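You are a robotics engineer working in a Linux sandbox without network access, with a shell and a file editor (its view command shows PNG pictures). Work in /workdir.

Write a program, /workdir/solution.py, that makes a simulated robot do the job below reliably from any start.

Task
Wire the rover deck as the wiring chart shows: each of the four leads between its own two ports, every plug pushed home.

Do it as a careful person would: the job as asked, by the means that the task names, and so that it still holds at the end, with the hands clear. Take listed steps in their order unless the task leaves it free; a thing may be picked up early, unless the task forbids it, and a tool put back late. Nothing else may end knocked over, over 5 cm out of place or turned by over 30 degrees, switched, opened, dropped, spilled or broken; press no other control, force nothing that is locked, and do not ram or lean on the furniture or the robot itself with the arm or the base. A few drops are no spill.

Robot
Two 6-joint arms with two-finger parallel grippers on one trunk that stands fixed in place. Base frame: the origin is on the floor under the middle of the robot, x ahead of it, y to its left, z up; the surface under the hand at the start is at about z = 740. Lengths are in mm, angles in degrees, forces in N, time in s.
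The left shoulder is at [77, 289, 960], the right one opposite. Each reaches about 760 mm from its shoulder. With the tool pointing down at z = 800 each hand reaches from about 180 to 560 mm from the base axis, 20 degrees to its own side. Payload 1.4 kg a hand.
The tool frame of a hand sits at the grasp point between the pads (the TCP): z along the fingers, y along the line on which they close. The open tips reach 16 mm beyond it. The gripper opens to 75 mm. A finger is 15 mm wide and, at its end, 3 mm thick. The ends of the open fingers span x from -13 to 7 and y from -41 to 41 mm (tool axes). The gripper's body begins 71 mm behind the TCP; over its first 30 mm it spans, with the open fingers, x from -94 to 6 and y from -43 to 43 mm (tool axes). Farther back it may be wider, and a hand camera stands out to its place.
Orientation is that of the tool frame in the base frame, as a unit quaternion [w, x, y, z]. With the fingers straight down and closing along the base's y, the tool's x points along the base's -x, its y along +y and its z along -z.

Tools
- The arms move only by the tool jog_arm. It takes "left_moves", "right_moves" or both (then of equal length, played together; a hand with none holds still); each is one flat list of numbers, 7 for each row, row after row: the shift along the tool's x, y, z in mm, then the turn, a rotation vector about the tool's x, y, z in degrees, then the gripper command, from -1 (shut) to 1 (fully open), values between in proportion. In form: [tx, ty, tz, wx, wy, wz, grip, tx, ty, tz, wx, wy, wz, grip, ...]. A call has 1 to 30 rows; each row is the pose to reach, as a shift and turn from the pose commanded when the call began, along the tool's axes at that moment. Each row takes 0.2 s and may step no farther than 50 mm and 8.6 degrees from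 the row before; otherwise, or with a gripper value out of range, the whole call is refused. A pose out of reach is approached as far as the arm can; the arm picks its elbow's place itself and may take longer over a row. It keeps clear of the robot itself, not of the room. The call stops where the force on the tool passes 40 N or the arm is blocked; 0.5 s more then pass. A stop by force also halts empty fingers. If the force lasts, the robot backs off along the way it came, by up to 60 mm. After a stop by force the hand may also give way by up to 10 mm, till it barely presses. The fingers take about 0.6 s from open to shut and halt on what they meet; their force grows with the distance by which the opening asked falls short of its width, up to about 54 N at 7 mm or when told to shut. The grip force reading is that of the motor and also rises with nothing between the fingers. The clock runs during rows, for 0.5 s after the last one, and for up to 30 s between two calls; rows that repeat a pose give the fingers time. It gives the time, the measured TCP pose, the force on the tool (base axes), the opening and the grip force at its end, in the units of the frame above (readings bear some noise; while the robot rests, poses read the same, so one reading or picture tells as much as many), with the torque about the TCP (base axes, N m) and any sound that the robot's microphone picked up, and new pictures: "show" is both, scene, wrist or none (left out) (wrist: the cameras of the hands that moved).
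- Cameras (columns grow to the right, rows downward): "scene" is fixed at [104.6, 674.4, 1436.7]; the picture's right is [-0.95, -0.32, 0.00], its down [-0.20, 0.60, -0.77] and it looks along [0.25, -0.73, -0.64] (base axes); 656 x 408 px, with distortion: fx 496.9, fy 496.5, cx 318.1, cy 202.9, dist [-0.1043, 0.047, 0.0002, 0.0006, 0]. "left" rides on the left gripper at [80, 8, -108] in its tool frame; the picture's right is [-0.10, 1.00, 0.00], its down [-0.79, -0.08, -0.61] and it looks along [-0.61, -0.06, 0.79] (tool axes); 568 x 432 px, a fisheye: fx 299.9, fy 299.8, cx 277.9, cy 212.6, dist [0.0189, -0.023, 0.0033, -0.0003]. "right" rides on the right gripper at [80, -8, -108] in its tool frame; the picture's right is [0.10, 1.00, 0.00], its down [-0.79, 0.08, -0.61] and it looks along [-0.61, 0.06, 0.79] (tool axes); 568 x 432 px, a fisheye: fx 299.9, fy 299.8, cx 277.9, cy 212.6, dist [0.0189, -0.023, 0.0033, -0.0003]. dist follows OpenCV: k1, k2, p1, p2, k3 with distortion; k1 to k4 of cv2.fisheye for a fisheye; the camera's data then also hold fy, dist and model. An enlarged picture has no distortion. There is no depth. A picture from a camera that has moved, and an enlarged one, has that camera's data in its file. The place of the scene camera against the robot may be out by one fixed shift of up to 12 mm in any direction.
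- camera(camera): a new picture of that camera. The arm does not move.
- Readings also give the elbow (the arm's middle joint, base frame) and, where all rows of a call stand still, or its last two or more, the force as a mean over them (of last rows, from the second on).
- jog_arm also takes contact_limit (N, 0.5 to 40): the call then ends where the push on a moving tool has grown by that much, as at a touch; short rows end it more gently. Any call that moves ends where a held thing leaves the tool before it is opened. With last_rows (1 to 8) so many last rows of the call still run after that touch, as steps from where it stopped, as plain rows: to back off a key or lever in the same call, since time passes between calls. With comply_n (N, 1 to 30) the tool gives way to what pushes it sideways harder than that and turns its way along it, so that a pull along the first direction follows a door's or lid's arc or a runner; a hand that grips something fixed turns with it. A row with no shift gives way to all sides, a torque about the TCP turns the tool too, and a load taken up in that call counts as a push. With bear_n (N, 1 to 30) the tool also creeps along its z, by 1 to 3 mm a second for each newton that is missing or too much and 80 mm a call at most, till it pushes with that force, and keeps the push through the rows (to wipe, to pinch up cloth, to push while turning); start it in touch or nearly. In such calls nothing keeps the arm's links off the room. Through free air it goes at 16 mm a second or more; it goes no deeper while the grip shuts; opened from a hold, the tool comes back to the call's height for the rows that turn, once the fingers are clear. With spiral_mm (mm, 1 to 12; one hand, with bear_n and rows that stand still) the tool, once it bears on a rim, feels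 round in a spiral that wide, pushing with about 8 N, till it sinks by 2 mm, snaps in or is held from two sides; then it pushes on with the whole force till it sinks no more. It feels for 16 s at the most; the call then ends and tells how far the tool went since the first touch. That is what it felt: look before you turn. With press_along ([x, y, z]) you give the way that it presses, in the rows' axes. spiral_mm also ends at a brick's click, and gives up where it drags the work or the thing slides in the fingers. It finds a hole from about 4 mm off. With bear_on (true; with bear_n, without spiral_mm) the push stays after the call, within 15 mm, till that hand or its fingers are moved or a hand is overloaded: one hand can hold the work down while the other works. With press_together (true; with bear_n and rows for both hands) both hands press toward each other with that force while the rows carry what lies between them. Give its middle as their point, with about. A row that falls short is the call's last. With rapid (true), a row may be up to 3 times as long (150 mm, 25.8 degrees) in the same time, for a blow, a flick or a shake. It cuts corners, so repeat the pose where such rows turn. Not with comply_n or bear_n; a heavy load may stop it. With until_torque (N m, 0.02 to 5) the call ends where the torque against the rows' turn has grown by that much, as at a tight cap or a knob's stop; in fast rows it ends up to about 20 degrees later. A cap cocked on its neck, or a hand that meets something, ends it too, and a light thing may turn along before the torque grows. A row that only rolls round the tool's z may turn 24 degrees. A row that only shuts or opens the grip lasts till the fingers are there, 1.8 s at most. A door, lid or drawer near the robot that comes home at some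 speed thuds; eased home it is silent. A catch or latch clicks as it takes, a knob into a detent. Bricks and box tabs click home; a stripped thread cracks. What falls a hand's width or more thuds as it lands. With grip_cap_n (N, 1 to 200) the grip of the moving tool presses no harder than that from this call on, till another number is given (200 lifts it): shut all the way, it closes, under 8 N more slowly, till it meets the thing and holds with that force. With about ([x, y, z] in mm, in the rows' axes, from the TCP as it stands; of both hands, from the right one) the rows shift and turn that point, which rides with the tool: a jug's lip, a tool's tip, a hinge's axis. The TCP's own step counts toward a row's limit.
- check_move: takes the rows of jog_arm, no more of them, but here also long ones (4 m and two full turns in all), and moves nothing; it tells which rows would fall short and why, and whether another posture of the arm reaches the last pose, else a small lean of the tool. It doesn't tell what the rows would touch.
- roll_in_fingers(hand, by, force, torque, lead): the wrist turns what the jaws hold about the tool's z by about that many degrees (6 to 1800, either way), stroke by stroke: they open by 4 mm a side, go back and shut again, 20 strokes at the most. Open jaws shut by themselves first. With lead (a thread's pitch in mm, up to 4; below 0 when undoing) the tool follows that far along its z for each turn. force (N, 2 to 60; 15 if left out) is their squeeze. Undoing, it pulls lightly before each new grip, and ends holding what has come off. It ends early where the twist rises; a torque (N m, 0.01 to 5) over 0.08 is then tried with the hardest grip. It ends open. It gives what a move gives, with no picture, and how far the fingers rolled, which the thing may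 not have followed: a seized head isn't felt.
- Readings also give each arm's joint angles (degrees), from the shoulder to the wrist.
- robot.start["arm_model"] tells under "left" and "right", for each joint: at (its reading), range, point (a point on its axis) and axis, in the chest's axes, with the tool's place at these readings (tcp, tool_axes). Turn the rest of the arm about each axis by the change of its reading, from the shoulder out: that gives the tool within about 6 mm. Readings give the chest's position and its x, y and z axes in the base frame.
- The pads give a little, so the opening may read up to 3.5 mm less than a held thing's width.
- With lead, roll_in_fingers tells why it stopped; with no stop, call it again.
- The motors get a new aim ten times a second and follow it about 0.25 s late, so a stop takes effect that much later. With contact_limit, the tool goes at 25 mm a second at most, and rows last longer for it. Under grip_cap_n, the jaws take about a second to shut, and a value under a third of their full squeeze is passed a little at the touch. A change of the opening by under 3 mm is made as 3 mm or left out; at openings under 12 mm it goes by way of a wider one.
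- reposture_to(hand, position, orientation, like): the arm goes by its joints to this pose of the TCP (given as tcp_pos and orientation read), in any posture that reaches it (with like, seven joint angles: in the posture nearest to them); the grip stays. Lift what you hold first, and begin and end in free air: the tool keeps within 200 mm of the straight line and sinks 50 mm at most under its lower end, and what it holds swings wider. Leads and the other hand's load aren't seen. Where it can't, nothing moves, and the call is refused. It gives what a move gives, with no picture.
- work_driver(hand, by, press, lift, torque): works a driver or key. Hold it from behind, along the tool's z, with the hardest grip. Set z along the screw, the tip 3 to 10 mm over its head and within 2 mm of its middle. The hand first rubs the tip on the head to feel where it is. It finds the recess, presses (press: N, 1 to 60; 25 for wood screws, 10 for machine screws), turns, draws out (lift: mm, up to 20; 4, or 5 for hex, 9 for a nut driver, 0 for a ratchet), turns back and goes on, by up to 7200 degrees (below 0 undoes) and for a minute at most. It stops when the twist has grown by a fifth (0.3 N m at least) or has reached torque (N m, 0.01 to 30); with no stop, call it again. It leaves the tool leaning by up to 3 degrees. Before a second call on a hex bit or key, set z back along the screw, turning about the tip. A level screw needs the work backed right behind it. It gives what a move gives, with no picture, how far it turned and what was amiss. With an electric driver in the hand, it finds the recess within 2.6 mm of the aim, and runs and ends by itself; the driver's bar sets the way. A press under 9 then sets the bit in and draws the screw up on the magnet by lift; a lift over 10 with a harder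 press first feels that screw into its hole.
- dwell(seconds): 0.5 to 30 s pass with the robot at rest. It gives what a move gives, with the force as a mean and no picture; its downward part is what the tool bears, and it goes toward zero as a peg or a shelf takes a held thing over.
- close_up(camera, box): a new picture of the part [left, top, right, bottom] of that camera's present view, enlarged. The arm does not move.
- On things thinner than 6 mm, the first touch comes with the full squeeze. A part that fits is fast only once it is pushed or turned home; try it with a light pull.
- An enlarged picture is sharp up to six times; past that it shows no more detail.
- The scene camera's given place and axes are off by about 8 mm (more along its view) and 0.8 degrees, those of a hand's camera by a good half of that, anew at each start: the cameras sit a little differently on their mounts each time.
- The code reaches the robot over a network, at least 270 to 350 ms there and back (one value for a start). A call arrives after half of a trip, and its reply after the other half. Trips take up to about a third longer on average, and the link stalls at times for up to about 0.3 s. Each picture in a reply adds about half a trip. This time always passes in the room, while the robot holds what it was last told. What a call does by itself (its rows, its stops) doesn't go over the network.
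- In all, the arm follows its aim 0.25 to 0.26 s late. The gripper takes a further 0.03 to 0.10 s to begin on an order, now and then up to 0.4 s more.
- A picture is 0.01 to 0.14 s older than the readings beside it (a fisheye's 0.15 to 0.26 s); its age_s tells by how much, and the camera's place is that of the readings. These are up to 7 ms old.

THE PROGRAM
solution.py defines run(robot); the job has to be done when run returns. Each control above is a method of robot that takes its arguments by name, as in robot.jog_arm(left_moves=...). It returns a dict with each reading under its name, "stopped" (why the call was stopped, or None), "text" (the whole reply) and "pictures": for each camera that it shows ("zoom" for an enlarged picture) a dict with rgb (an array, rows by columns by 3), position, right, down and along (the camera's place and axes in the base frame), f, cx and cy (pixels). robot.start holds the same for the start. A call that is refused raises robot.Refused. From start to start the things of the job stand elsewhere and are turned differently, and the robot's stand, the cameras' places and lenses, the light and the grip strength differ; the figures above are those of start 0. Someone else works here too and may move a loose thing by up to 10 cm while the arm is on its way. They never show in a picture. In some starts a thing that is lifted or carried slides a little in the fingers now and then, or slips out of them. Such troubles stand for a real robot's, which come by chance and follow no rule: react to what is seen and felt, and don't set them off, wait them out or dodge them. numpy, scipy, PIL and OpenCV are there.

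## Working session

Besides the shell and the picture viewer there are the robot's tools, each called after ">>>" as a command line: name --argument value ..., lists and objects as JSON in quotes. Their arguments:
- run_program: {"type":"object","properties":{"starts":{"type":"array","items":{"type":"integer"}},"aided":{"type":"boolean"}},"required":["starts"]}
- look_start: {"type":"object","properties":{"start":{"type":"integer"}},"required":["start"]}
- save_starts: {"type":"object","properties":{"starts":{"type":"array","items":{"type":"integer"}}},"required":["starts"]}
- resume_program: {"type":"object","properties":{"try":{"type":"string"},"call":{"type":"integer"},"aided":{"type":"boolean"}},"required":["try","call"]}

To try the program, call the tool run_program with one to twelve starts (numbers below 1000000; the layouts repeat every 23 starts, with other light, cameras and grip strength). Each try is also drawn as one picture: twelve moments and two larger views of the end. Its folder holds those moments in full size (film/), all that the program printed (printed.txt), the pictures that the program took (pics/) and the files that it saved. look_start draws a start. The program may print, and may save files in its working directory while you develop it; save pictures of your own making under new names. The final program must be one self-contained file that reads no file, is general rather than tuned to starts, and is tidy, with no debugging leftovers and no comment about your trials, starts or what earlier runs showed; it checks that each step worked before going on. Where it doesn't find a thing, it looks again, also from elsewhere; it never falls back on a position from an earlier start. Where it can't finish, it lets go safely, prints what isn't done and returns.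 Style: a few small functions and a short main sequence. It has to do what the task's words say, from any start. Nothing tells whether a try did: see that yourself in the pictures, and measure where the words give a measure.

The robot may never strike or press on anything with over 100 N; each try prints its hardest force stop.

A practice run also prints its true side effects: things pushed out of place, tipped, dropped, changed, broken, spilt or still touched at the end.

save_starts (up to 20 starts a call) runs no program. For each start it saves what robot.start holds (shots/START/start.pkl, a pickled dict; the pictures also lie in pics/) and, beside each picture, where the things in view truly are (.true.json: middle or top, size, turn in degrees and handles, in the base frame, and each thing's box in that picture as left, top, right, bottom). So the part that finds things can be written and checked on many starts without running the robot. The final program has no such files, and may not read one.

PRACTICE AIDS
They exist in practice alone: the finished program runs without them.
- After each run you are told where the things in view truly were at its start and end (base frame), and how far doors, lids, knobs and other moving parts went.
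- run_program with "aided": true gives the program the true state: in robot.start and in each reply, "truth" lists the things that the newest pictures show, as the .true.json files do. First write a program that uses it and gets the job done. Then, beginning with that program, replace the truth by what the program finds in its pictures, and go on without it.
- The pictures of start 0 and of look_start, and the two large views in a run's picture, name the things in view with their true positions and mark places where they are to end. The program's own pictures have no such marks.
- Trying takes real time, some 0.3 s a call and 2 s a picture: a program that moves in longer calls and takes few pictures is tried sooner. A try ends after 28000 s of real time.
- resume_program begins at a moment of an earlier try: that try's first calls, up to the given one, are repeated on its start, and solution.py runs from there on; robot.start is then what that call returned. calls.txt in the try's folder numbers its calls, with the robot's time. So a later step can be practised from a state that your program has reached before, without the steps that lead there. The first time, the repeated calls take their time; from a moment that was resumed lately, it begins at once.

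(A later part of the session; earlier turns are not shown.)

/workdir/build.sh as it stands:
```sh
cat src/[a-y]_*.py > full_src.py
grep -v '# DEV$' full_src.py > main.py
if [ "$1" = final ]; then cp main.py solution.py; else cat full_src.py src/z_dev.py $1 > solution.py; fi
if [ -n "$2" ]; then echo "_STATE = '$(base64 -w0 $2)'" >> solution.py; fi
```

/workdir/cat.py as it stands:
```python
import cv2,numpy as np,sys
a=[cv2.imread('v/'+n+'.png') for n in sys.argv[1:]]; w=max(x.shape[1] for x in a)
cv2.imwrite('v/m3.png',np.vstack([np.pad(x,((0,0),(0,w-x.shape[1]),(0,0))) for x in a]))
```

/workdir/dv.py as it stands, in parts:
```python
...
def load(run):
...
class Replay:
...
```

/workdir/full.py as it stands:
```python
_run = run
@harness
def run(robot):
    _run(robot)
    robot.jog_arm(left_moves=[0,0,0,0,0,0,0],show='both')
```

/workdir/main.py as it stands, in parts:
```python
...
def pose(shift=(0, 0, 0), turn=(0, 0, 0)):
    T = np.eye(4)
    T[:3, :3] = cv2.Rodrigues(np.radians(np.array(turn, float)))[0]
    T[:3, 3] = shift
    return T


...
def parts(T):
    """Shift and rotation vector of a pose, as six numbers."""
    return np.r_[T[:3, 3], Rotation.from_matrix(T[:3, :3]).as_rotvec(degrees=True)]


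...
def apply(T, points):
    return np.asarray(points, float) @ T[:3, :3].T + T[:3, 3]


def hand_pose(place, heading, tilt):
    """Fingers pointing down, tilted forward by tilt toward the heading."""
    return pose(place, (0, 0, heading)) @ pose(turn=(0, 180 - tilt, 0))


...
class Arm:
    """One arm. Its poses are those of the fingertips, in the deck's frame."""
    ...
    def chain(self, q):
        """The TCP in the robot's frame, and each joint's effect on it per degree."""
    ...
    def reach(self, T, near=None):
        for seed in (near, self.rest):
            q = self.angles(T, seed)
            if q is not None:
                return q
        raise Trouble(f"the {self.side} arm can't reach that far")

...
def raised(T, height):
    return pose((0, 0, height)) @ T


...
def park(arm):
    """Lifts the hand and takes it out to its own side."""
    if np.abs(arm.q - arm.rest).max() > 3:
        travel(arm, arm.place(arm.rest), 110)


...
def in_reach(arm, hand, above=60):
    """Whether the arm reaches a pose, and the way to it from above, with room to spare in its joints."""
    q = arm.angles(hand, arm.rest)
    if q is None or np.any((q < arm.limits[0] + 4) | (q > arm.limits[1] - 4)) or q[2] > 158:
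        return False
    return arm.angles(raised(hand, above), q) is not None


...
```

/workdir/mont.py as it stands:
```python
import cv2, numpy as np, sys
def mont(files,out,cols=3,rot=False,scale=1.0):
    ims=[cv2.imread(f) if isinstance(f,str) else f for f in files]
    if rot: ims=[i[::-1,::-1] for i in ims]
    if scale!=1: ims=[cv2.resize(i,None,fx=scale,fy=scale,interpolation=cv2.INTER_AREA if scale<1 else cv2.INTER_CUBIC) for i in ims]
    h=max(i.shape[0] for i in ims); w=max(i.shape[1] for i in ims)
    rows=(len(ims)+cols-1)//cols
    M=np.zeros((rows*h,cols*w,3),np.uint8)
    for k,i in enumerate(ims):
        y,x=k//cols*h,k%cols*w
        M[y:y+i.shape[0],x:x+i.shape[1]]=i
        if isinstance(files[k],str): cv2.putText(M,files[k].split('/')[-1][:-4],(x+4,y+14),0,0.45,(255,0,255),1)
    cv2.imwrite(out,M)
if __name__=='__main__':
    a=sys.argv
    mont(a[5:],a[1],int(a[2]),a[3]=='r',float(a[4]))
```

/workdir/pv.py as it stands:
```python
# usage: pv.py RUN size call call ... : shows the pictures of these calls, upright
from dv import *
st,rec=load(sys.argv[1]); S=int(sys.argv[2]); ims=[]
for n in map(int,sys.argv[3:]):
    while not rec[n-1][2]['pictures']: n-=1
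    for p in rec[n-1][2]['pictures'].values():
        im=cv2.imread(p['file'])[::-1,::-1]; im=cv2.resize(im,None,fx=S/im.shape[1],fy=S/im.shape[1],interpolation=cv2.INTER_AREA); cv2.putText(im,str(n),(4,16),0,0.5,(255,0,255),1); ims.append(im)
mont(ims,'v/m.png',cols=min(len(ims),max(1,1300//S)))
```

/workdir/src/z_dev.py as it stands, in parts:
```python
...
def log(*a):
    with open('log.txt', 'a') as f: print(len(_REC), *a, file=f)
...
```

View /workdir/v/m3.png

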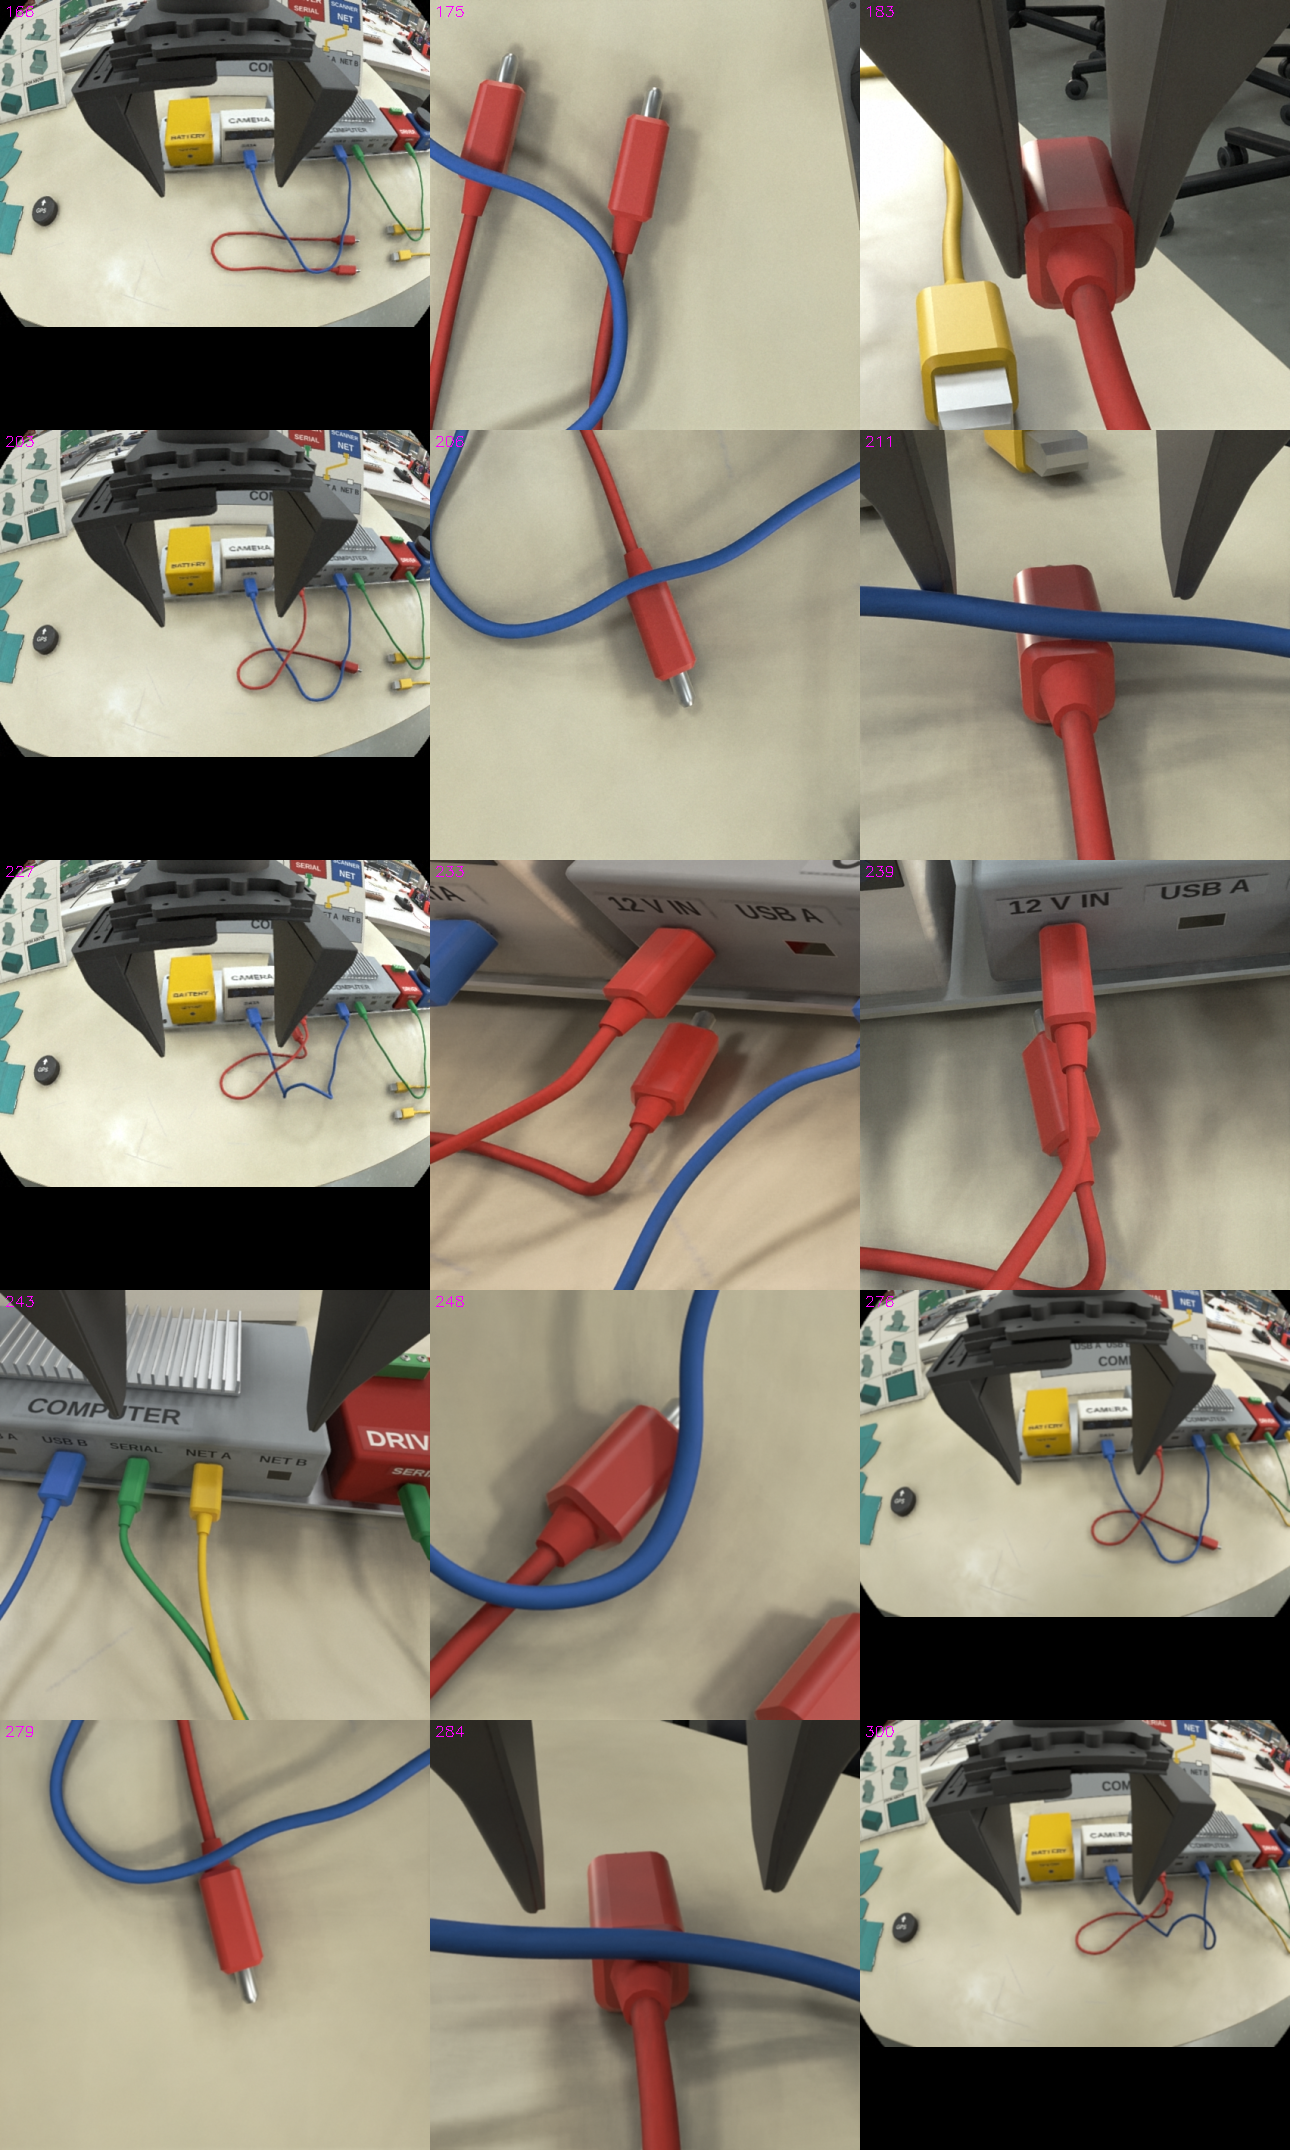

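```bash
cd /workdir && awk '($1>=215 && $1<=225)||($1>=284 && $1<=312)' runs/038_start62/log.txt | cut -c1-330; python3 - <<'E'
from dv import *
st,rec=load('038_start62')
print(st['arm_model']['right']['range'])
for n in list(range(214,222))+list(range(284,312)):
    name,kw,r,t=rec[n-1]
    if 'right_joint angles' in r and ('right_moves' in kw or kw.get('hand')=='right'): print(n,name[:4],len(kw.get('right_moves',[]))//7,np.array(r['right_tcp_pos']),np.array(r['right_joint angles']),np.array(r['right_contact_force']))
E
```

```text
215 cover 0 0 0.0
215 JOB yellow COMPUTER: NET A [-215.09  -65.46    0.1    85.74] right 21 34 [  0. 147.   0.] None
217 pick [-214.7   -64.4     7.84    0.67   -0.21   85.27] hand [-0.84 -1.99 38.92]
219 pick [-213.92  -64.33    8.19    0.58   -0.53   85.2 ] hand [-1.35 -0.46 10.62]
220 REPLY stopped in row 7 (right hand): the force on the tool passed its limit at 40 N (the readings are from after the stop); the commanded pose is now the measured one []
225 reg 24
225 inspect COMPUTER: NET A 0.00 [0. 0. 0. 0. 0. 0.]
225 TROUBLE the right arm halted: stopped in row 7 (right hand): the force on the tool passed its limit at 40 N (the readings are from after the stop); the commanded pose is now the measured one
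225 CHECKPOINT 5
284 TUG yellow [-167.32  -73.57    6.84   -0.24    0.66   68.11] 12
284 PULL right 0 0 [array([-195.61, -132.48,    2.5 ,   48.11]), array([-216.5 , -172.97,    7.5 ,   48.11])]
286 down [-0.02 -0.98  2.81] [-1.3  0.2 12.5]
288 width 3.2
292 CHECKPOINT 7
303 cover 51 0 0.0
303 JOB yellow SCANNER: NET [-143.49 -164.13    0.51   -9.7 ] right 21 34 [  0. 147.   0.] None
304 REPLY None ["right hand out of reach, approached as far as the arm can: row 24 (row 24: the arm would meet the robot's body; short by 3.0 mm and 0.0 degrees)"]
305 pick [-141.16 -165.11    6.52    0.3     0.19  -10.08] hand [-3.38  0.92 57.55]
306 REPLY None ["right hand out of reach, approached as far as the arm can: row 5 (row 5: the arm would meet the robot's body; short by 4.0 mm and 0.0 degrees)"]
307 pick [-140.68 -165.76    6.99    0.18    0.04  -10.3 ] hand [ 1.81  0.92 46.23]
308 REPLY None ["right hand out of reach, approached as far as the arm can: row 7 (row 7: the arm would meet the robot's body; short by 8.0 mm and 0.0 degrees)"]
308 down [ 1.59 -1.   42.69] [-0.6 -0.2  0.8]
309 width 0.0
312 TROUBLE the right hand is held back
312 CHECKPOINT 8
[[-148.0, 173.0], [-88.0, 118.0], [0.0, 0.0], [2.0, 175.0], [-88.0, 88.0], [2.0, 178.0], [-118.0, 118.0]]
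214 jog_ 4 [315.7 -78.4 842.8] [32.6 40.4  0.  86.2 65.9 80.3 28.8] [ 5.7  2.3 -0.8]
216 jog_ 29 [264.9 -82.4 799.3] [ 39.    8.8   0.  144.8   1.1  65.8 -44.4] [ 0.8 -0.5  1.7]
218 jog_ 6 [264.4 -81.3 770.8] [ 39.4  15.4   0.  146.8  -7.8  66.2 -43.8] [-2.4 -1.2  1.4]
220 jog_ 7 [263.8 -82.  760.6] [ 39.4  18.    0.  147.  -10.4  66.2 -43.9] [-1.1 -0.3  2.9]
221 jog_ 2 [263.9 -82.  760.6] [ 39.4  18.1   0.  147.  -10.4  66.2 -43.9] [-0.9 -0.6  0.7]
285 jog_ 16 [ 287.7 -124.1  793.6] [ 38.6  26.    0.  117.9  35.5  88.3 -12.2] [-0.3 -0.3  1.1]
286 jog_ 8 [ 288.1 -124.3  755.1] [ 38.7  32.    0.  119.9  27.5  88.6 -12.3] [-1.3  0.2 12.5]
288 jog_ 2 [ 287.9 -123.8  755.1] [ 38.7  32.    0.  119.9  27.5  88.5 -12.1] [-1.   0.2  9.8]
289 jog_ 4 [ 271.  -159.2  756. ] [ 35.3  25.6   0.  130.6  21.9  88.4 -15.6] [ 2.2  2.1 -2.1]
291 jog_ 2 [ 270.7 -159.5  755.9] [ 35.4  25.7   0.  130.6  21.9  88.5 -15.6] [ 2.1  0.6 -1.3]
292 jog_ 4 [ 270.6 -159.2  804.8] [ 35.5  17.    0.  127.8  33.2  88.5 -15.7] [ 0.2 -0.4 -2. ]
293 jog_ 13 [ 338.  -228.6  922.5] [ 12.1  12.9   0.  103.3  62.6  88.5   9.2] [-2.7 -0.5 -0.1]
295 jog_ 14 [336.7  -9.8 924.9] [46.4 38.8  0.  64.8 74.7 88.3 -6.7] [-3.2 -4.6 -1.3]
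297 jog_ 21 [ 275.9 -339.9  944.6] [ -8.7  -1.3   0.  114.1  67.2  90.   -8.7] [ 1.3  0.  -0.1]
302 jog_ 15 [ 374.3 -146.7  844. ] [20.7 44.2  0.  78.8 69.9 83.3 17.3] [-4.5 -1.5  0.5]
304 jog_ 26 [ 311.3 -155.3  815.2] [ 37.2   4.3   0.  144.    7.2 112.1  38.9] [-0.1 -0.4  2. ]
306 jog_ 7 [ 316.9 -156.2  804.2] [ 36.3   7.3   0.  144.2   3.6 111.6  38.3] [0.7 0.1 0.8]
308 jog_ 7 [ 316.6 -158.2  800.6] [ 35.9   7.8   0.  144.9   2.4 111.4  38. ] [-0.6 -0.2  0.8]
309 jog_ 2 [ 317.  -158.2  800.6] [ 35.8   7.8   0.  144.9   2.2 111.4  38. ] [-0.4 -0.2  1.9]
310 jog_ 2 [ 316.3 -158.7  800.2] [ 36.    7.8   0.  145.    2.2 111.6  38. ] [ 0.2 -1.1  1.9]
311 jog_ 7 [ 322.7 -156.6  890.2] [ 35.4  -5.7   0.  133.5  26.2 111.2  37.2] [-0.3  0.5 -1.9]
```

```bash
cd /workdir && awk '($1>=40 && $1<=62)' runs/038_start59/log.txt | cut -c1-200; python3 pv.py 038_start59 430 52 55 58 && cp v/m.png v/m1.png && python3 pv.py 038_start62 430 213 219 303 && python3 cat.py m1 m
```

```text
40 [-19.47 -31.86  -3.91   3.41  -0.74  -1.48  -2.3    1.33   1.3   -0.04  -1.33  -1.03   0.45   0.22  -0.47   0.02   0.2    0.02]
40 CHECKPOINT 0
55 TROUBLE (skip) no hand gets at the green plug
57 TROUBLE (skip) no hand gets at the green plug
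59 TUG green [ -12.19 -161.65    5.43   -2.84    0.85   85.52] 0
59 TROUBLE no hand gets at the green lead
59 CHECKPOINT 1
```

View /workdir/v/m3.png

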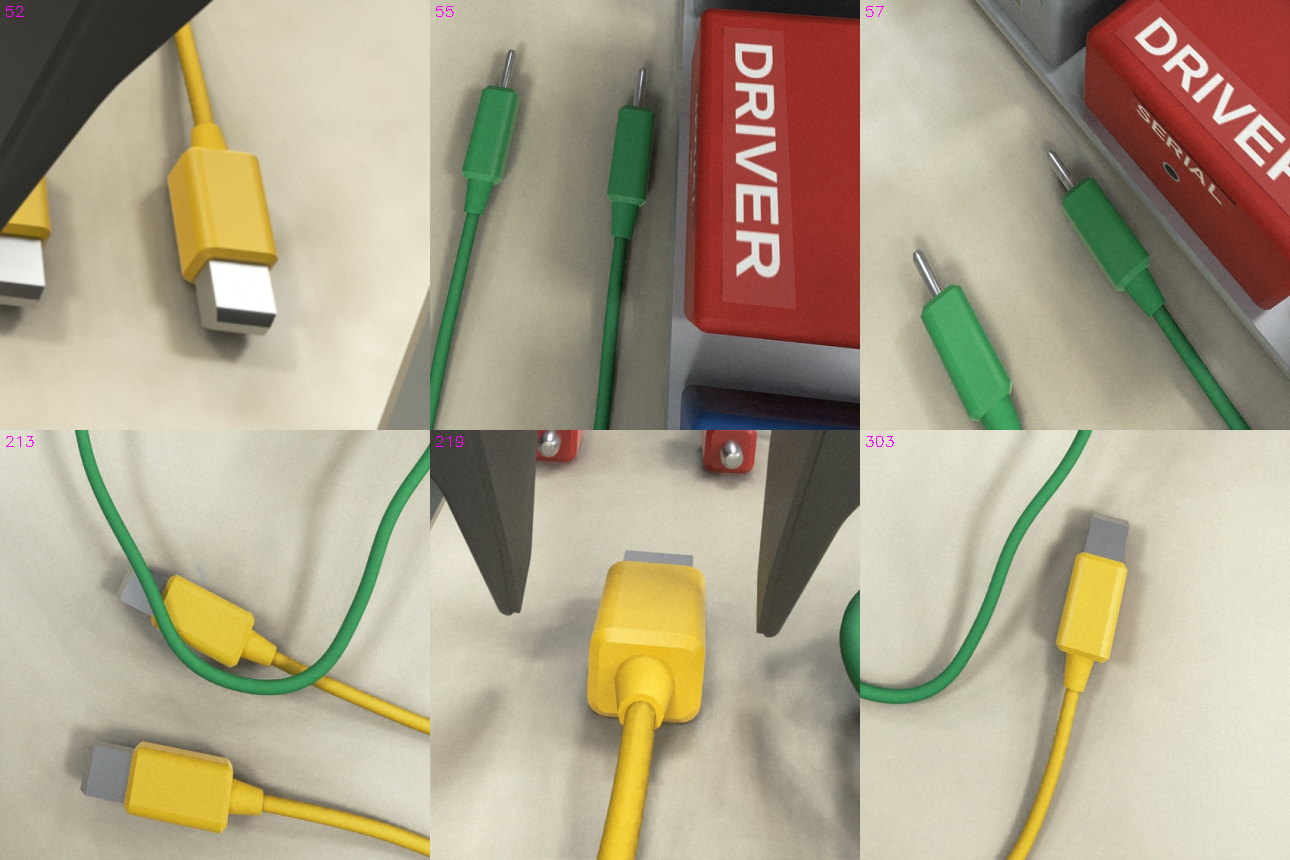

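```bash
cd /workdir && grep -h "would meet\|out of reach" runs/03*/log.txt | sed 's/^[0-9]* //; s/[0-9.]\+/N/g' | sort | uniq -c | sort -rn | head; grep -c "would meet" runs/03*/log.txt | grep -v ":0" | tr '\n' ' '; cat > cm.py <<'E'
@harness
def run(robot):
    arms = [Arm(robot, side) for side in ("left", "right")]
    for arm in arms: park(arm)
    arm = arms[1]; out = []
    def ask(goals):
        origin = inv(arm.chain(arm.aim)[0]); rows = []
        for q in goals: rows += [*parts(origin @ arm.chain(q)[0]), 1]
        r = robot.check_move(right_moves=[float(x) for x in rows]); return r
    for x, y, h, t in ((330, -160, -10, 33), (400, -160, -10, 33), (250, -230, 0, 0), (265, -80, 86, 33)):
        q = [arm.reach(hand_pose((x, y, z), h, t), arm.rest) for z in (80, 0)]
        r = ask(q); log(x, y, h, t, {k: v for k, v in r.items() if k != 'pictures'})
    rng = np.random.default_rng(0)
    for i in range(500):
        x, y, h, t, z = rng.uniform(235, 400), rng.uniform(-380, 60), rng.uniform(-130, 130), rng.choice([0, 15, 20, 24, 33, 38]), rng.choice([0, 0, 0, 60, 130])
        T = hand_pose((x, y, z), h, t)
        if not in_reach(arm, T): continue
        q = [arm.reach(raised(T, up), arm.rest) for up in (60, 0)]
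        out.append(((x, y, z, h, t), q[1], ask(q)['text']))
    _pk.dump(out, open('cm.pkl', 'wb'))
E
sh build.sh cm.py
```

```text
     36 REPLY None ['right hand out of reach, approached as far as the arm can: row N (row N: joint N at its end (N is at the shoulder); short by N mm and N degrees)']
      6 REPLY None ["right hand out of reach, approached as far as the arm can: row N (row N: the arm would meet the robot's body; short by N mm and N degrees)"]
      2 REPLY None ["right hand out of reach, approached as far as the arm can: row N (row N: the arm can't take that pose from this posture; short by N mm and N degrees)"]
      1 REPLY None ['right hand out of reach, approached as far as the arm can: row N (row N: joint N, N at its end (N is at the shoulder); short by N mm and N degrees)']
      1 REPLY None ["left hand out of reach, approached as far as the arm can: row N (row N: the arm would meet the robot's body; short by N mm and N degrees)"]
runs/035_start39/log.txt:1 runs/038_start62/log.txt:6 
```

>>> run_program --starts '[62]'

```text
start 62: the program ran to its end; ended at 116 s after 384 calls; force stops 0; side effects: none; picture: runs/039_start62/film.png
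truly, at the start (base frame, mm): red deck lead middle [272.0, 155.0, 743.0]; red plug middle [244.0, 47.0, 746.0], turned 177.0 degrees; red plug middle [290.0, 45.0, 746.0], turned 177.0 degrees; blue deck lead middle [359.0, 251.0, 743.0]; blue plug middle [382.0, 142.0, 746.0], turned -156.0 degrees; blue plug middle [424.0, 161.0, 746.0], turned -156.0 degrees; green deck lead middle [453.0, -113.0, 743.0]; green plug middle [398.0, -13.0, 746.0], turned 17.0 degrees; green plug middle [442.0, 1.0, 746.0], turned 17.0 degrees; yellow deck lead middle [279.0, -201.0, 743.0]; yellow plug middle [266.0, -79.0, 747.0], turned -5.0 degrees; yellow plug middle [312.0, -82.0, 747.0], turned -5.0 degrees
truly, at the end (base frame, mm): red deck lead middle [272.0, 155.0, 743.0]; red plug middle [244.0, 47.0, 746.0], turned 177.0 degrees; red plug middle [290.0, 45.0, 746.0], turned 177.0 degrees; blue deck lead middle [359.0, 251.0, 743.0]; blue plug middle [382.0, 142.0, 746.0], turned -156.0 degrees; blue plug middle [424.0, 161.0, 746.0], turned -156.0 degrees; green deck lead middle [453.0, -113.0, 743.0]; green plug middle [398.0, -13.0, 746.0], turned 17.0 degrees; green plug middle [442.0, 1.0, 746.0], turned 17.0 degrees; yellow deck lead middle [279.0, -201.0, 743.0]; yellow plug middle [266.0, -79.0, 747.0], turned -5.0 degrees; yellow plug middle [312.0, -82.0, 747.0], turned -5.0 degrees; gps receiver middle [410.0, 520.0, 748.0], turned -90.0 degrees; teal mailer right inner wall middle [373.0, 617.0, 741.0], turned to 0.0 degrees (shut 90.0, open 0.0); teal mailer right wall top middle [373.0, 649.0, 741.0], turned to 0.0 degrees (shut 90.0, open 0.0); teal mailer right front ear middle [291.0, 691.0, 741.0], turned to -0.0 degrees (shut 90.0, open 0.0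)
truly, parts that move: teal mailer right inner wall turns from 90 (shut) to 0 (open) degrees: 0 at the start, 0 to 0 on the way, 0 at the end; teal mailer right wall top turns from 90 (shut) to 0 (open) degrees: 0 at the start, 0 to 0 on the way, 0 at the end; teal mailer right front ear turns from 90 (shut) to 0 (open) degrees: -0 at the start, -0 to -0 on the way, -0 at the end
```

```bash
cd /workdir && grep -v REPLY runs/039_start62/log.txt | cut -c1-700 | head -8; python3 - <<'E'
import pickle,re,collections
o=pickle.load(open('runs/039_start62/cm.pkl','rb')); print(len(o))
for k,v in collections.Counter(re.sub(r'-?[\d.]+','N',t)[:260] for p,q,t in o).most_common(8): print(v,k)
E
```

```text
5 330 -160 -10 33 {'stopped': None, 'text': 'every row is in reach', 'every row is in reach': ''}
6 400 -160 -10 33 {'stopped': None, 'text': 'every row is in reach', 'every row is in reach': ''}
7 250 -230 0 0 {'stopped': None, 'text': 'every row is in reach', 'every row is in reach': ''}
8 265 -80 86 33 {'stopped': None, 'text': 'every row is in reach', 'every row is in reach': ''}
384 real time 105.2671844959259 cpu 4.674120962 {'check_move': (380, 95), 'jog_arm': (2, 5), 'reposture_to': (2, 1)}
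376
348 every row is in reach
22 right hand would fall short: row N (row N: the arm would meet the robot's body; short by N mm and N degrees; no clear posture reaches the last pose from here; it does with the tool turned by [N, N, N] degrees about the base axes)
5 right hand would fall short: row N, N (row N: the arm would meet the robot's body; short by N mm and N degrees; no clear posture reaches the last pose from here; it does with the tool turned by [N, N, N] degrees about the base axes)
1 right hand would fall short: row N, N (row N: the arm would meet the robot's body; short by N mm and N degrees; no clear posture reaches the last pose from here)
```

```bash
cd /workdir && sh build.sh full.py; cat > t26.py <<'E'
from dv import *
from main import *
o=pickle.load(open('runs/039_start62/cm.pkl','rb')); R=Replay('039_start62'); A=Arm(R,'right')
Q=np.array([q for p,q,t in o]); bad=np.array(['short' in t for p,q,t in o]); P=np.array([p for p,q,t in o])
T=np.array([A.chain(q)[0] for q in Q])
print(A.pivots, A.home)
for p,q,t in o:
    if 'short' in t: print(np.array(p).round(),q.round(),re.search(r'short by \S+',t)[0], apply(A.chain(q)[0],(80,0,-108)).round())
# best separating rule: a point of the hand against a plane
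best=[]
for a in range(-100,141,20):
  for b in range(-260,-60,20):
    X=np.array([apply(t,(a,0,b)) for t in T])
    for ang in range(-60,61,10):
      for el in range(-40,41,10):
        n=pose(turn=(0,0,ang))[:3,:3]@pose(turn=(0,el,0))[:3,0]; v=X@n
        th=v[bad].max(); best.append(((v[~bad]<=th).sum(),a,b,ang,el,th))
print(sorted(best)[:6])
E
python3 t26.py
```

```text
[[  59.9 -300.   919.2]
 [  76.7 -289.2  960.1]
 [ 146.2 -244.5 1210.8]
 [ 358.4 -108.2 1216.9]
 [ 392.6  -86.3 1143.5]
 [ 359.6 -107.  1107.6]] [[  -1.     -0.01    0.01  316.4 ]
 [  -0.01    1.      0.02 -104.8 ]
 [  -0.01    0.02   -1.    976.4 ]
 [   0.      0.      0.      1.  ]]
[257. -63.   0.   7.  20.] [ 52.  24. 133.   9. 104.  44.] short by 35.0 [146. -75. 831.]
[242. -58.   0.  30.  24.] [ 55.  20. 140.  -3. 100.  24.] short by 44.0 [ 139. -116.  823.]
[236. -40.   0. 124.  24.] [ 51.  26. 129.  18.  67. -72.] short by 34.0 [ 303. -137.  823.]
[246. -13.   0. -31.  24.] [ 62.  34. 115.  32. 114.  93.] short by 44.0 [144.  48. 823.]
[ 295. -196.    0.   11.   24.] [ 25.  13. 152.  -9.  96.  13.] short by 39.0 [ 179. -218.  823.]
[237. -66.  60.  56.  38.] [ 52.  -2. 155. -11.  87.  -4.] short by 16.0 [ 162. -178.  852.]
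[ 295. -126.    0.    7.   33.] [ 43.  17. 150. -15. 109.  31.] short by 5.0 [ 166. -142.  804.]
[248.   5.   0. 115.   0.] [ 64.  41. 102.  36.  90. -50.] short by 56.0 [280. -62. 864.]
[308. -40.   0.   0.  24.] [ 50.  30. 122.  11. 108.  47.] short by 32.0 [190. -40. 823.]
[ 287. -214.    0.   -2.   24.] [ 24.  11. 155.  -8. 100.  23.] short by 44.0 [ 169. -211.  823.]
[ 270. -104.    0.   -1.   20.] [ 45.  21. 138.   7. 104.  44.] short by 35.0 [ 158. -103.  831.]
[296. -10.   0.   1.  24.] [ 54.  33. 117.  15. 109.  51.] short by 39.0 [178. -12. 823.]
[237. -16.   0.  -1.  15.] [ 58.  31. 120.  21. 103.  58.] short by 25.0 [134. -14. 841.]
[237. -35.   0. -30.  38.] [ 69.  34. 119.  34. 127. 102.] short by 28.0 [120.  33. 792.]
[ 262. -142.    0.   29.   20.] [ 38.  15. 148.  -3.  93.   9.] short by 36.0 [ 164. -196.  831.]
[ 244. -276.  130.   12.   24.] [  7. -31. 149.  38.  88.  -5.] short by 53.0 [ 129. -300.  953.]
[ 288. -106.    0.   10.   15.] [ 40.  24. 131.  11.  97.  29.] short by 11.0 [ 187. -125.  841.]
[238. -77.   0. 127.   0.] [ 61.  28. 127.  25.  90. -67.] short by 17.0 [ 282. -136.  864.]
[288.  22.   0.  26.  38.] [ 61.  31. 130. -13. 111.  29.] short by 29.0 [166. -37. 792.]
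[ 281. -167.    0.  -24.   20.] [ 34.  17. 143.   8. 107.  56.] short by 30.0 [ 179. -121.  831.]
[247.  48.   0.  19.  24.] [ 65.  36. 113.  14. 107.  43.] short by 44.0 [135.  10. 823.]
[313. -56.   0.  -3.  33.] [ 52.  27. 131.   1. 116.  49.] short by 58.0 [184. -50. 804.]
[ 284. -120.    0.  -38.   38.] [ 53.  27. 133.  22. 128.  92.] short by 17.0 [178. -37. 792.]
[263. -13.   0. -45.  33.] [ 64.  41. 105.  46. 121. 112.] short by 4.0 [171.  78. 804.]
[ 289. -235.    0.   28.   24.] [ 14.  10. 157. -10.  84. -13.] short by 34.0 [ 184. -290.  823.]
[251.  -5.  60. -18.  33.] [ 66.  25. 114.  37. 123.  83.] short by 5.0 [128.  35. 864.]
[ 261. -206.    0.   -1.   15.] [ 25.  12. 151.   3.  96.  25.] short by 25.0 [ 157. -205.  841.]
[ 252. -104.    0.   19.   24.] [ 48.  17. 147.  -4. 102.  28.] short by 44.0 [ 141. -142.  823.]
[(np.int64(49), 0, -120, 0, -20, np.float64(544.6664014384135)), (np.int64(49), 0, -100, 0, -20, np.float64(540.5846272290341)), (np.int64(50), 0, -140, -10, -20, np.float64(567.6720796212882)), (np.int64(52), 0, -120, 0, -30, np.float64(667.6851111942897)), (np.int64(53), 20, -100, -10, -20, np.float64(551.7685371738531)), (np.int64(53), 20, -80, 0, -30, np.float64(643.651180773294))]
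```

```bash
cd /workdir && ls && wc -l src/*.py && cat build.sh && cat src/a_base.py src/b_deck.py
```

```text
S.npy
__pycache__
build.sh
cal0.py
cal1.py
cal2.py
cal3.py
cal4.py
cat.py
cm.py
dev.py
dv.py
e1.py
e2.py
e3.py
e4.py
e5.py
e6.py
e7.py
e8.py
e9.py
ent.py
font.py
full.py
full_src.py
fv.py
jb.py
lg.sh
lib.py
main.py
mont.py
old_src_025
old_src_027
old_src_030
old_src_034
pics
pose0.pkl
pv.py
res.py
runs
shots
solution.py
src
start0
sub.py
t1.py
t10.py
t11.py
t12.py
t13.py
t14.py
t15.py
t2.py
t20.py
t21.py
t22.py
t23.py
t24.py
t25.py
t26.py
t3.py
t4.py
t5.py
t6.py
t7.py
t8.py
t9.py
tr.py
v
x1.py
  113 src/a_base.py
  130 src/b_deck.py
  201 src/c_arm.py
  141 src/d_setup.py
  154 src/e_plug.py
  226 src/f_plan.py
   69 src/f_tug.py
  307 src/g_work.py
   46 src/z_dev.py
 1387 total
cat src/[a-y]_*.py > full_src.py
grep -v '# DEV$' full_src.py > main.py
if [ "$1" = final ]; then cp main.py solution.py; else cat full_src.py src/z_dev.py $1 > solution.py; fi
if [ -n "$2" ]; then echo "_STATE = '$(base64 -w0 $2)'" >> solution.py; fi
"""Wires the rover deck: four leads, eight plugs.

All places are in the deck's frame (mm, degrees): x into the port face, y to the left along it,
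z up from the table. Each arm learns its own errors against that frame by reading the port labels.
A plug's frame sits in the front of its body, x along the nose: pushed home, it is its port's frame.
"""
import re
from contextlib import contextmanager, suppress
from functools import lru_cache
from itertools import islice, product

import cv2
import numpy as np
from numpy.linalg import inv, norm
from scipy.optimize import least_squares
from scipy.spatial.transform import Rotation


class Trouble(Exception):
    """A step did not work."""


# ---------------------------------------------------------------- poses and pictures

def pose(shift=(0, 0, 0), turn=(0, 0, 0)):
    T = np.eye(4)
    T[:3, :3] = cv2.Rodrigues(np.radians(np.array(turn, float)))[0]
    T[:3, 3] = shift
    return T


def frame(origin, axes):
    T = pose(origin)
    T[:3, :3] = Rotation.from_matrix(np.transpose(axes)).as_matrix()
    return T


def parts(T):
    """Shift and rotation vector of a pose, as six numbers."""
    return np.r_[T[:3, 3], Rotation.from_matrix(T[:3, :3]).as_rotvec(degrees=True)]


def gap(A, B):
    """Shift and turn from pose A to pose B, in the outer axes."""
    return np.r_[B[:3, 3] - A[:3, 3], parts(B @ inv(A))[3:]]


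def nudged(T, step):
    """Pose T shifted, and turned about its own origin, in the outer axes."""
    moved = pose(turn=step[3:]) @ T
    moved[:3, 3] = T[:3, 3] + step[:3]
    return moved


def apply(T, points):
    return np.asarray(points, float) @ T[:3, :3].T + T[:3, 3]


def hand_pose(place, heading, tilt):
    """Fingers pointing down, tilted forward by tilt toward the heading."""
    return pose(place, (0, 0, heading)) @ pose(turn=(0, 180 - tilt, 0))


class View:
    """A picture with its lens; camera is where it was taken from, as well as is known."""

    def __init__(self, picture):
        self.rgb = np.asarray(picture["rgb"], np.float32)
        self.camera = frame(picture["position"], [picture[k] for k in ("right", "down", "along")])
        self.f = np.array([picture["f"], picture.get("fy", picture["f"])])
        self.centre = np.array([picture["cx"], picture["cy"]])
        self.fisheye = picture["dist"] if picture.get("model") == "fisheye" else None

    def project(self, points, camera=None):
        p = apply(inv(self.camera if camera is None else camera), points)
        if self.fisheye is None:
            return p[..., :2] / np.maximum(p[..., 2:], 1) * self.f + self.centre
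        off = norm(p[..., :2], axis=-1, keepdims=True) + 1e-9
        angle = np.minimum(np.arctan2(off, p[..., 2:]), 1.5)
        bent = angle * np.polyval([*self.fisheye[::-1], 1], angle ** 2)
        return p[..., :2] / off * bent * self.f + self.centre

    def ray(self, pixel):
        """Direction of a close-up's pixel, in the camera's axes."""
        return np.r_[(pixel - self.centre) / self.f, 1]

    def shows(self, point, margin=10):
        pixel = self.project(point)
        return (pixel > margin).all() and (pixel < np.array(self.rgb.shape[1::-1]) - margin).all()

    def colours(self, points):
        """The colours seen toward a grid of points."""
        return self.sample(self.project(points))

    def sample(self, pixels):
        return cv2.remap(self.rgb, pixels.astype(np.float32), None, cv2.INTER_LINEAR, borderValue=(150,) * 3)


def grid(origin, across, down, width, height):
    """Points of a flat picture, width by height, about its middle."""
    u, v = np.meshgrid(np.arange(width) - (width - 1) / 2, np.arange(height) - (height - 1) / 2)
    return np.asarray(origin) + u[..., None] * np.asarray(across) + v[..., None] * np.asarray(down)


def peak(scores):
    """Best score of a template match, and its offset from the middle."""
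    _, best, _, (x, y) = cv2.minMaxLoc(scores)
    if not (0 < x < scores.shape[1] - 1 and 0 < y < scores.shape[0] - 1):
        return 0, np.zeros(2)
    fine = [(a - c) / (2 * (a - 2 * b + c) - 1e-9) for a, b, c in (scores[y, x - 1:x + 2], scores[y - 1:y + 2, x])]
    return best, np.array([x, y]) + fine - (np.array(scores.shape[::-1]) - 1) / 2


# ---------------------------------------------------------------- the deck

TABLE = 740
PORT_HEIGHT = 36
LABEL_HEIGHT = PORT_HEIGHT + 14.7
ROUND, USB, JACK, NET = (6.6, 0), (13.4, 5.8), (4.4, 0), (13, 9)
# name: (y, rim of the hole, size of the label's letters, light letters on dark)
PORTS = {
    "BATTERY: 12 V OUT": (262.5, ROUND, 4.54, False),
    "CAMERA: DATA": (175.1, USB, 5.9, False),
    "COMPUTER: 12 V IN": (100, ROUND, 5.72, False),
    "COMPUTER: USB A": (60, USB, 5.72, False),
    "COMPUTER: USB B": (20, USB, 5.72, False),
    "COMPUTER: SERIAL": (-20, JACK, 5.5, False),
    "COMPUTER: NET A": (-60, NET, 5.88, False),
    "COMPUTER: NET B": (-100, NET, 5.88, False),
    "DRIVER: SERIAL": (-171.8, JACK, 5.5, True),
    "SCANNER: NET": (-259.4, NET, 5.9, True),
}
# letter: (width, its strokes as x y x y ...), capitals being 69 high
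FONT = {
    " ": (28, ""),
    "1": (56, "12 52 29 65 30 69 30 5|11 5 48 5"),
    "2": (56, "11 52 16 61 28 64 40 61 44 50 39 39 14 17 10 5 47 5"),
    "A": (72, "8 -2 36 70 64 -2|18 23 54 23"),
    "B": (72, "42 36 53 41 56 50 54 59 44 64 14 64 14 5 44 5 56 10 60 20 56 31 42 36 14 36"),
    "D": (72, "14 64 38 64 53 57 61 43 61 26 53 12 38 5 14 5 14 64"),
    "E": (67, "56 64 14 64 14 5 58 5|14 35 53 35"),
    "I": (28, "14 0 14 69"),
    "L": (61, "14 69 14 5 53 5"),
    "N": (72, "13 0 13 69 59 0 59 69"),
    "O": (78, "39 64 55 59 65 46 65 23 55 9 39 4 23 9 12 23 12 46 23 59 39 64"),
    "R": (72, "14 0 14 64 44 64 55 58 59 48 55 37 44 32 14 32|43 32 63 -2"),
    "S": (67, "53 54 48 62 33 65 18 61 13 50 19 40 48 31 56 20 50 8 33 4 16 8 10 17"),
    "T": (61, "6 64 55 64|30 64 30 0"),
    "U": (72, "13 69 13 24 18 11 28 5 44 5 54 11 59 24 59 69"),
    "V": (67, "7 71 33 0 59 71"),
}
KERNING = {"AT": -7, "TA": -7, " A": -4}


def port_pose(port):
    return pose((0, PORTS[port][0], PORT_HEIGHT))


@lru_cache(None)
def lettering(text, height):
    """The text drawn height pixels high, and the offsets of its letters from its middle."""
    edges = np.cumsum([0] + [FONT[c][0] + KERNING.get(text[i:i + 2], 0) for i, c in enumerate(text)])
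    edges = edges - edges[-1] / 2
    ink = np.zeros((600, 2400), np.uint8)
    for letter, x in zip(text, edges):
        for stroke in filter(None, FONT[letter][1].split("|")):
            line = np.array(stroke.split(), float).reshape(-1, 2)
            cv2.polylines(ink[161:440], [np.int32((line + [x, -34.5]) * [4, -4] + [1200, 139])], False, 255, 52)
    scale = height / 276
    width, rows = 2 * int(edges[-1] * 4 * scale + height / 4) + 1, 2 * int(0.75 * height) + 1
    ink = cv2.GaussianBlur(ink.astype(np.float32), (0, 0), 0.6 / scale)
    shrink = np.array([[scale, 0, width // 2 - 1200 * scale], [0, scale, rows // 2 - 300 * scale]])
    middles = [(a + b) * 2 * scale for c, a, b in zip(text, edges, edges[1:]) if c != " "]
    return cv2.warpAffine(ink, shrink, (width, rows)), middles


@lru_cache(None)
def face_marks(fine):
    """(point, template, sign) of each label, or if fine of each letter and each rim (sign 0)."""
    marks, scale = [], 6 if fine else 2.5
    for name, (y, (wide, high), size, light) in PORTS.items():
        label, middles = lettering(name.split(": ")[1], size * scale)
        point, sign = np.array([0, y + 0.2, LABEL_HEIGHT]), 1 if light else -1
        if not fine:
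            marks.append((point, label, sign))
            continue
        middle = (np.array(label.shape[::-1]) - 1) / 2
        for x in middles:
            letter = cv2.getRectSubPix(label, (31, len(label)), (middle[0] + x, middle[1]))
            marks.append((point - [0, x / scale, 0], letter, sign))
        u, v = np.abs(grid((0, 0), (1, 0), (0, 1), int((wide + 3) * scale), int(((high or wide) + 3) * scale))).T / scale
        off = np.maximum(u - wide / 2, v - high / 2) if high else np.hypot(u, v) - wide / 2
        marks.append((np.array([0, y, PORT_HEIGHT]), np.exp(-off.T ** 2 / 0.32).astype(np.float32), 0))
    return scale, marks


def match_marks(view, fine, reach):
    """Points of the port face found within reach of where they are expected, and their pixels."""
    scale, marks = face_marks(fine)
    points, pixels = [], []
    for point, template, sign in marks:
        if not view.shows(point):
            continue
        rows, width = np.array(template.shape) + 2 * int(reach * scale)
        grey = view.colours(grid(point, (0, -1 / scale, 0), (0, 0, -1 / scale), width, rows)).mean(2)
        grey = sign * grey if sign else np.hypot(cv2.Sobel(grey, -1, 1, 0), cv2.Sobel(grey, -1, 0, 1))
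        score, offset = peak(cv2.matchTemplate(grey, template, cv2.TM_CCOEFF_NORMED))
        if score > (0.78 if fine and sign else 0.6):
            points.append(point)
            pixels.append(view.project(point - np.r_[0, offset / scale]))
    return np.array(points), np.array(pixels)


def fit_camera(view, points, pixels, slack, noise):
    """Moves view.camera, by about slack, till the points fall on their pixels. Gives the inliers."""
    pivot = pose(points.mean(0))

    def moved(x):
        return pivot @ pose(x[:3], x[3:]) @ inv(pivot) @ view.camera

    def misses(x):
        return np.r_[(view.project(points, moved(x)) - pixels).ravel() / noise, x / slack]

    x = least_squares(misses, np.zeros(6), loss="soft_l1").x
    x = least_squares(misses, x, loss="cauchy", f_scale=2).x
    view.camera = moved(x)
    return points[norm(view.project(points) - pixels, axis=1) < 3 * noise]


def register(view, doubt, least):
    """Corrects view.camera, thought right to doubt mm, by the port labels, if it finds at least that many marks."""
    before, found = view.camera, []
    slack = np.array([1, 1, 1, 0.2, 0.2, 0.2]) * doubt
    rough = [(False, doubt + 3, 2), (False, 8, 1)] if doubt > 6 else [(False, doubt, 1), (True, 4, 1)]
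    for fine, reach, noise in rough + [(True, 2, 0.4), (True, 1, 0.3)]:
        points, pixels = match_marks(view, fine, reach)
        found = fit_camera(view, points, pixels, slack, noise) if len(points) else []
    log('reg', len(found)) if doubt < 10 else 0  # DEV
    if len(found) < least:
        view.camera = before
    return len(found) >= least
```

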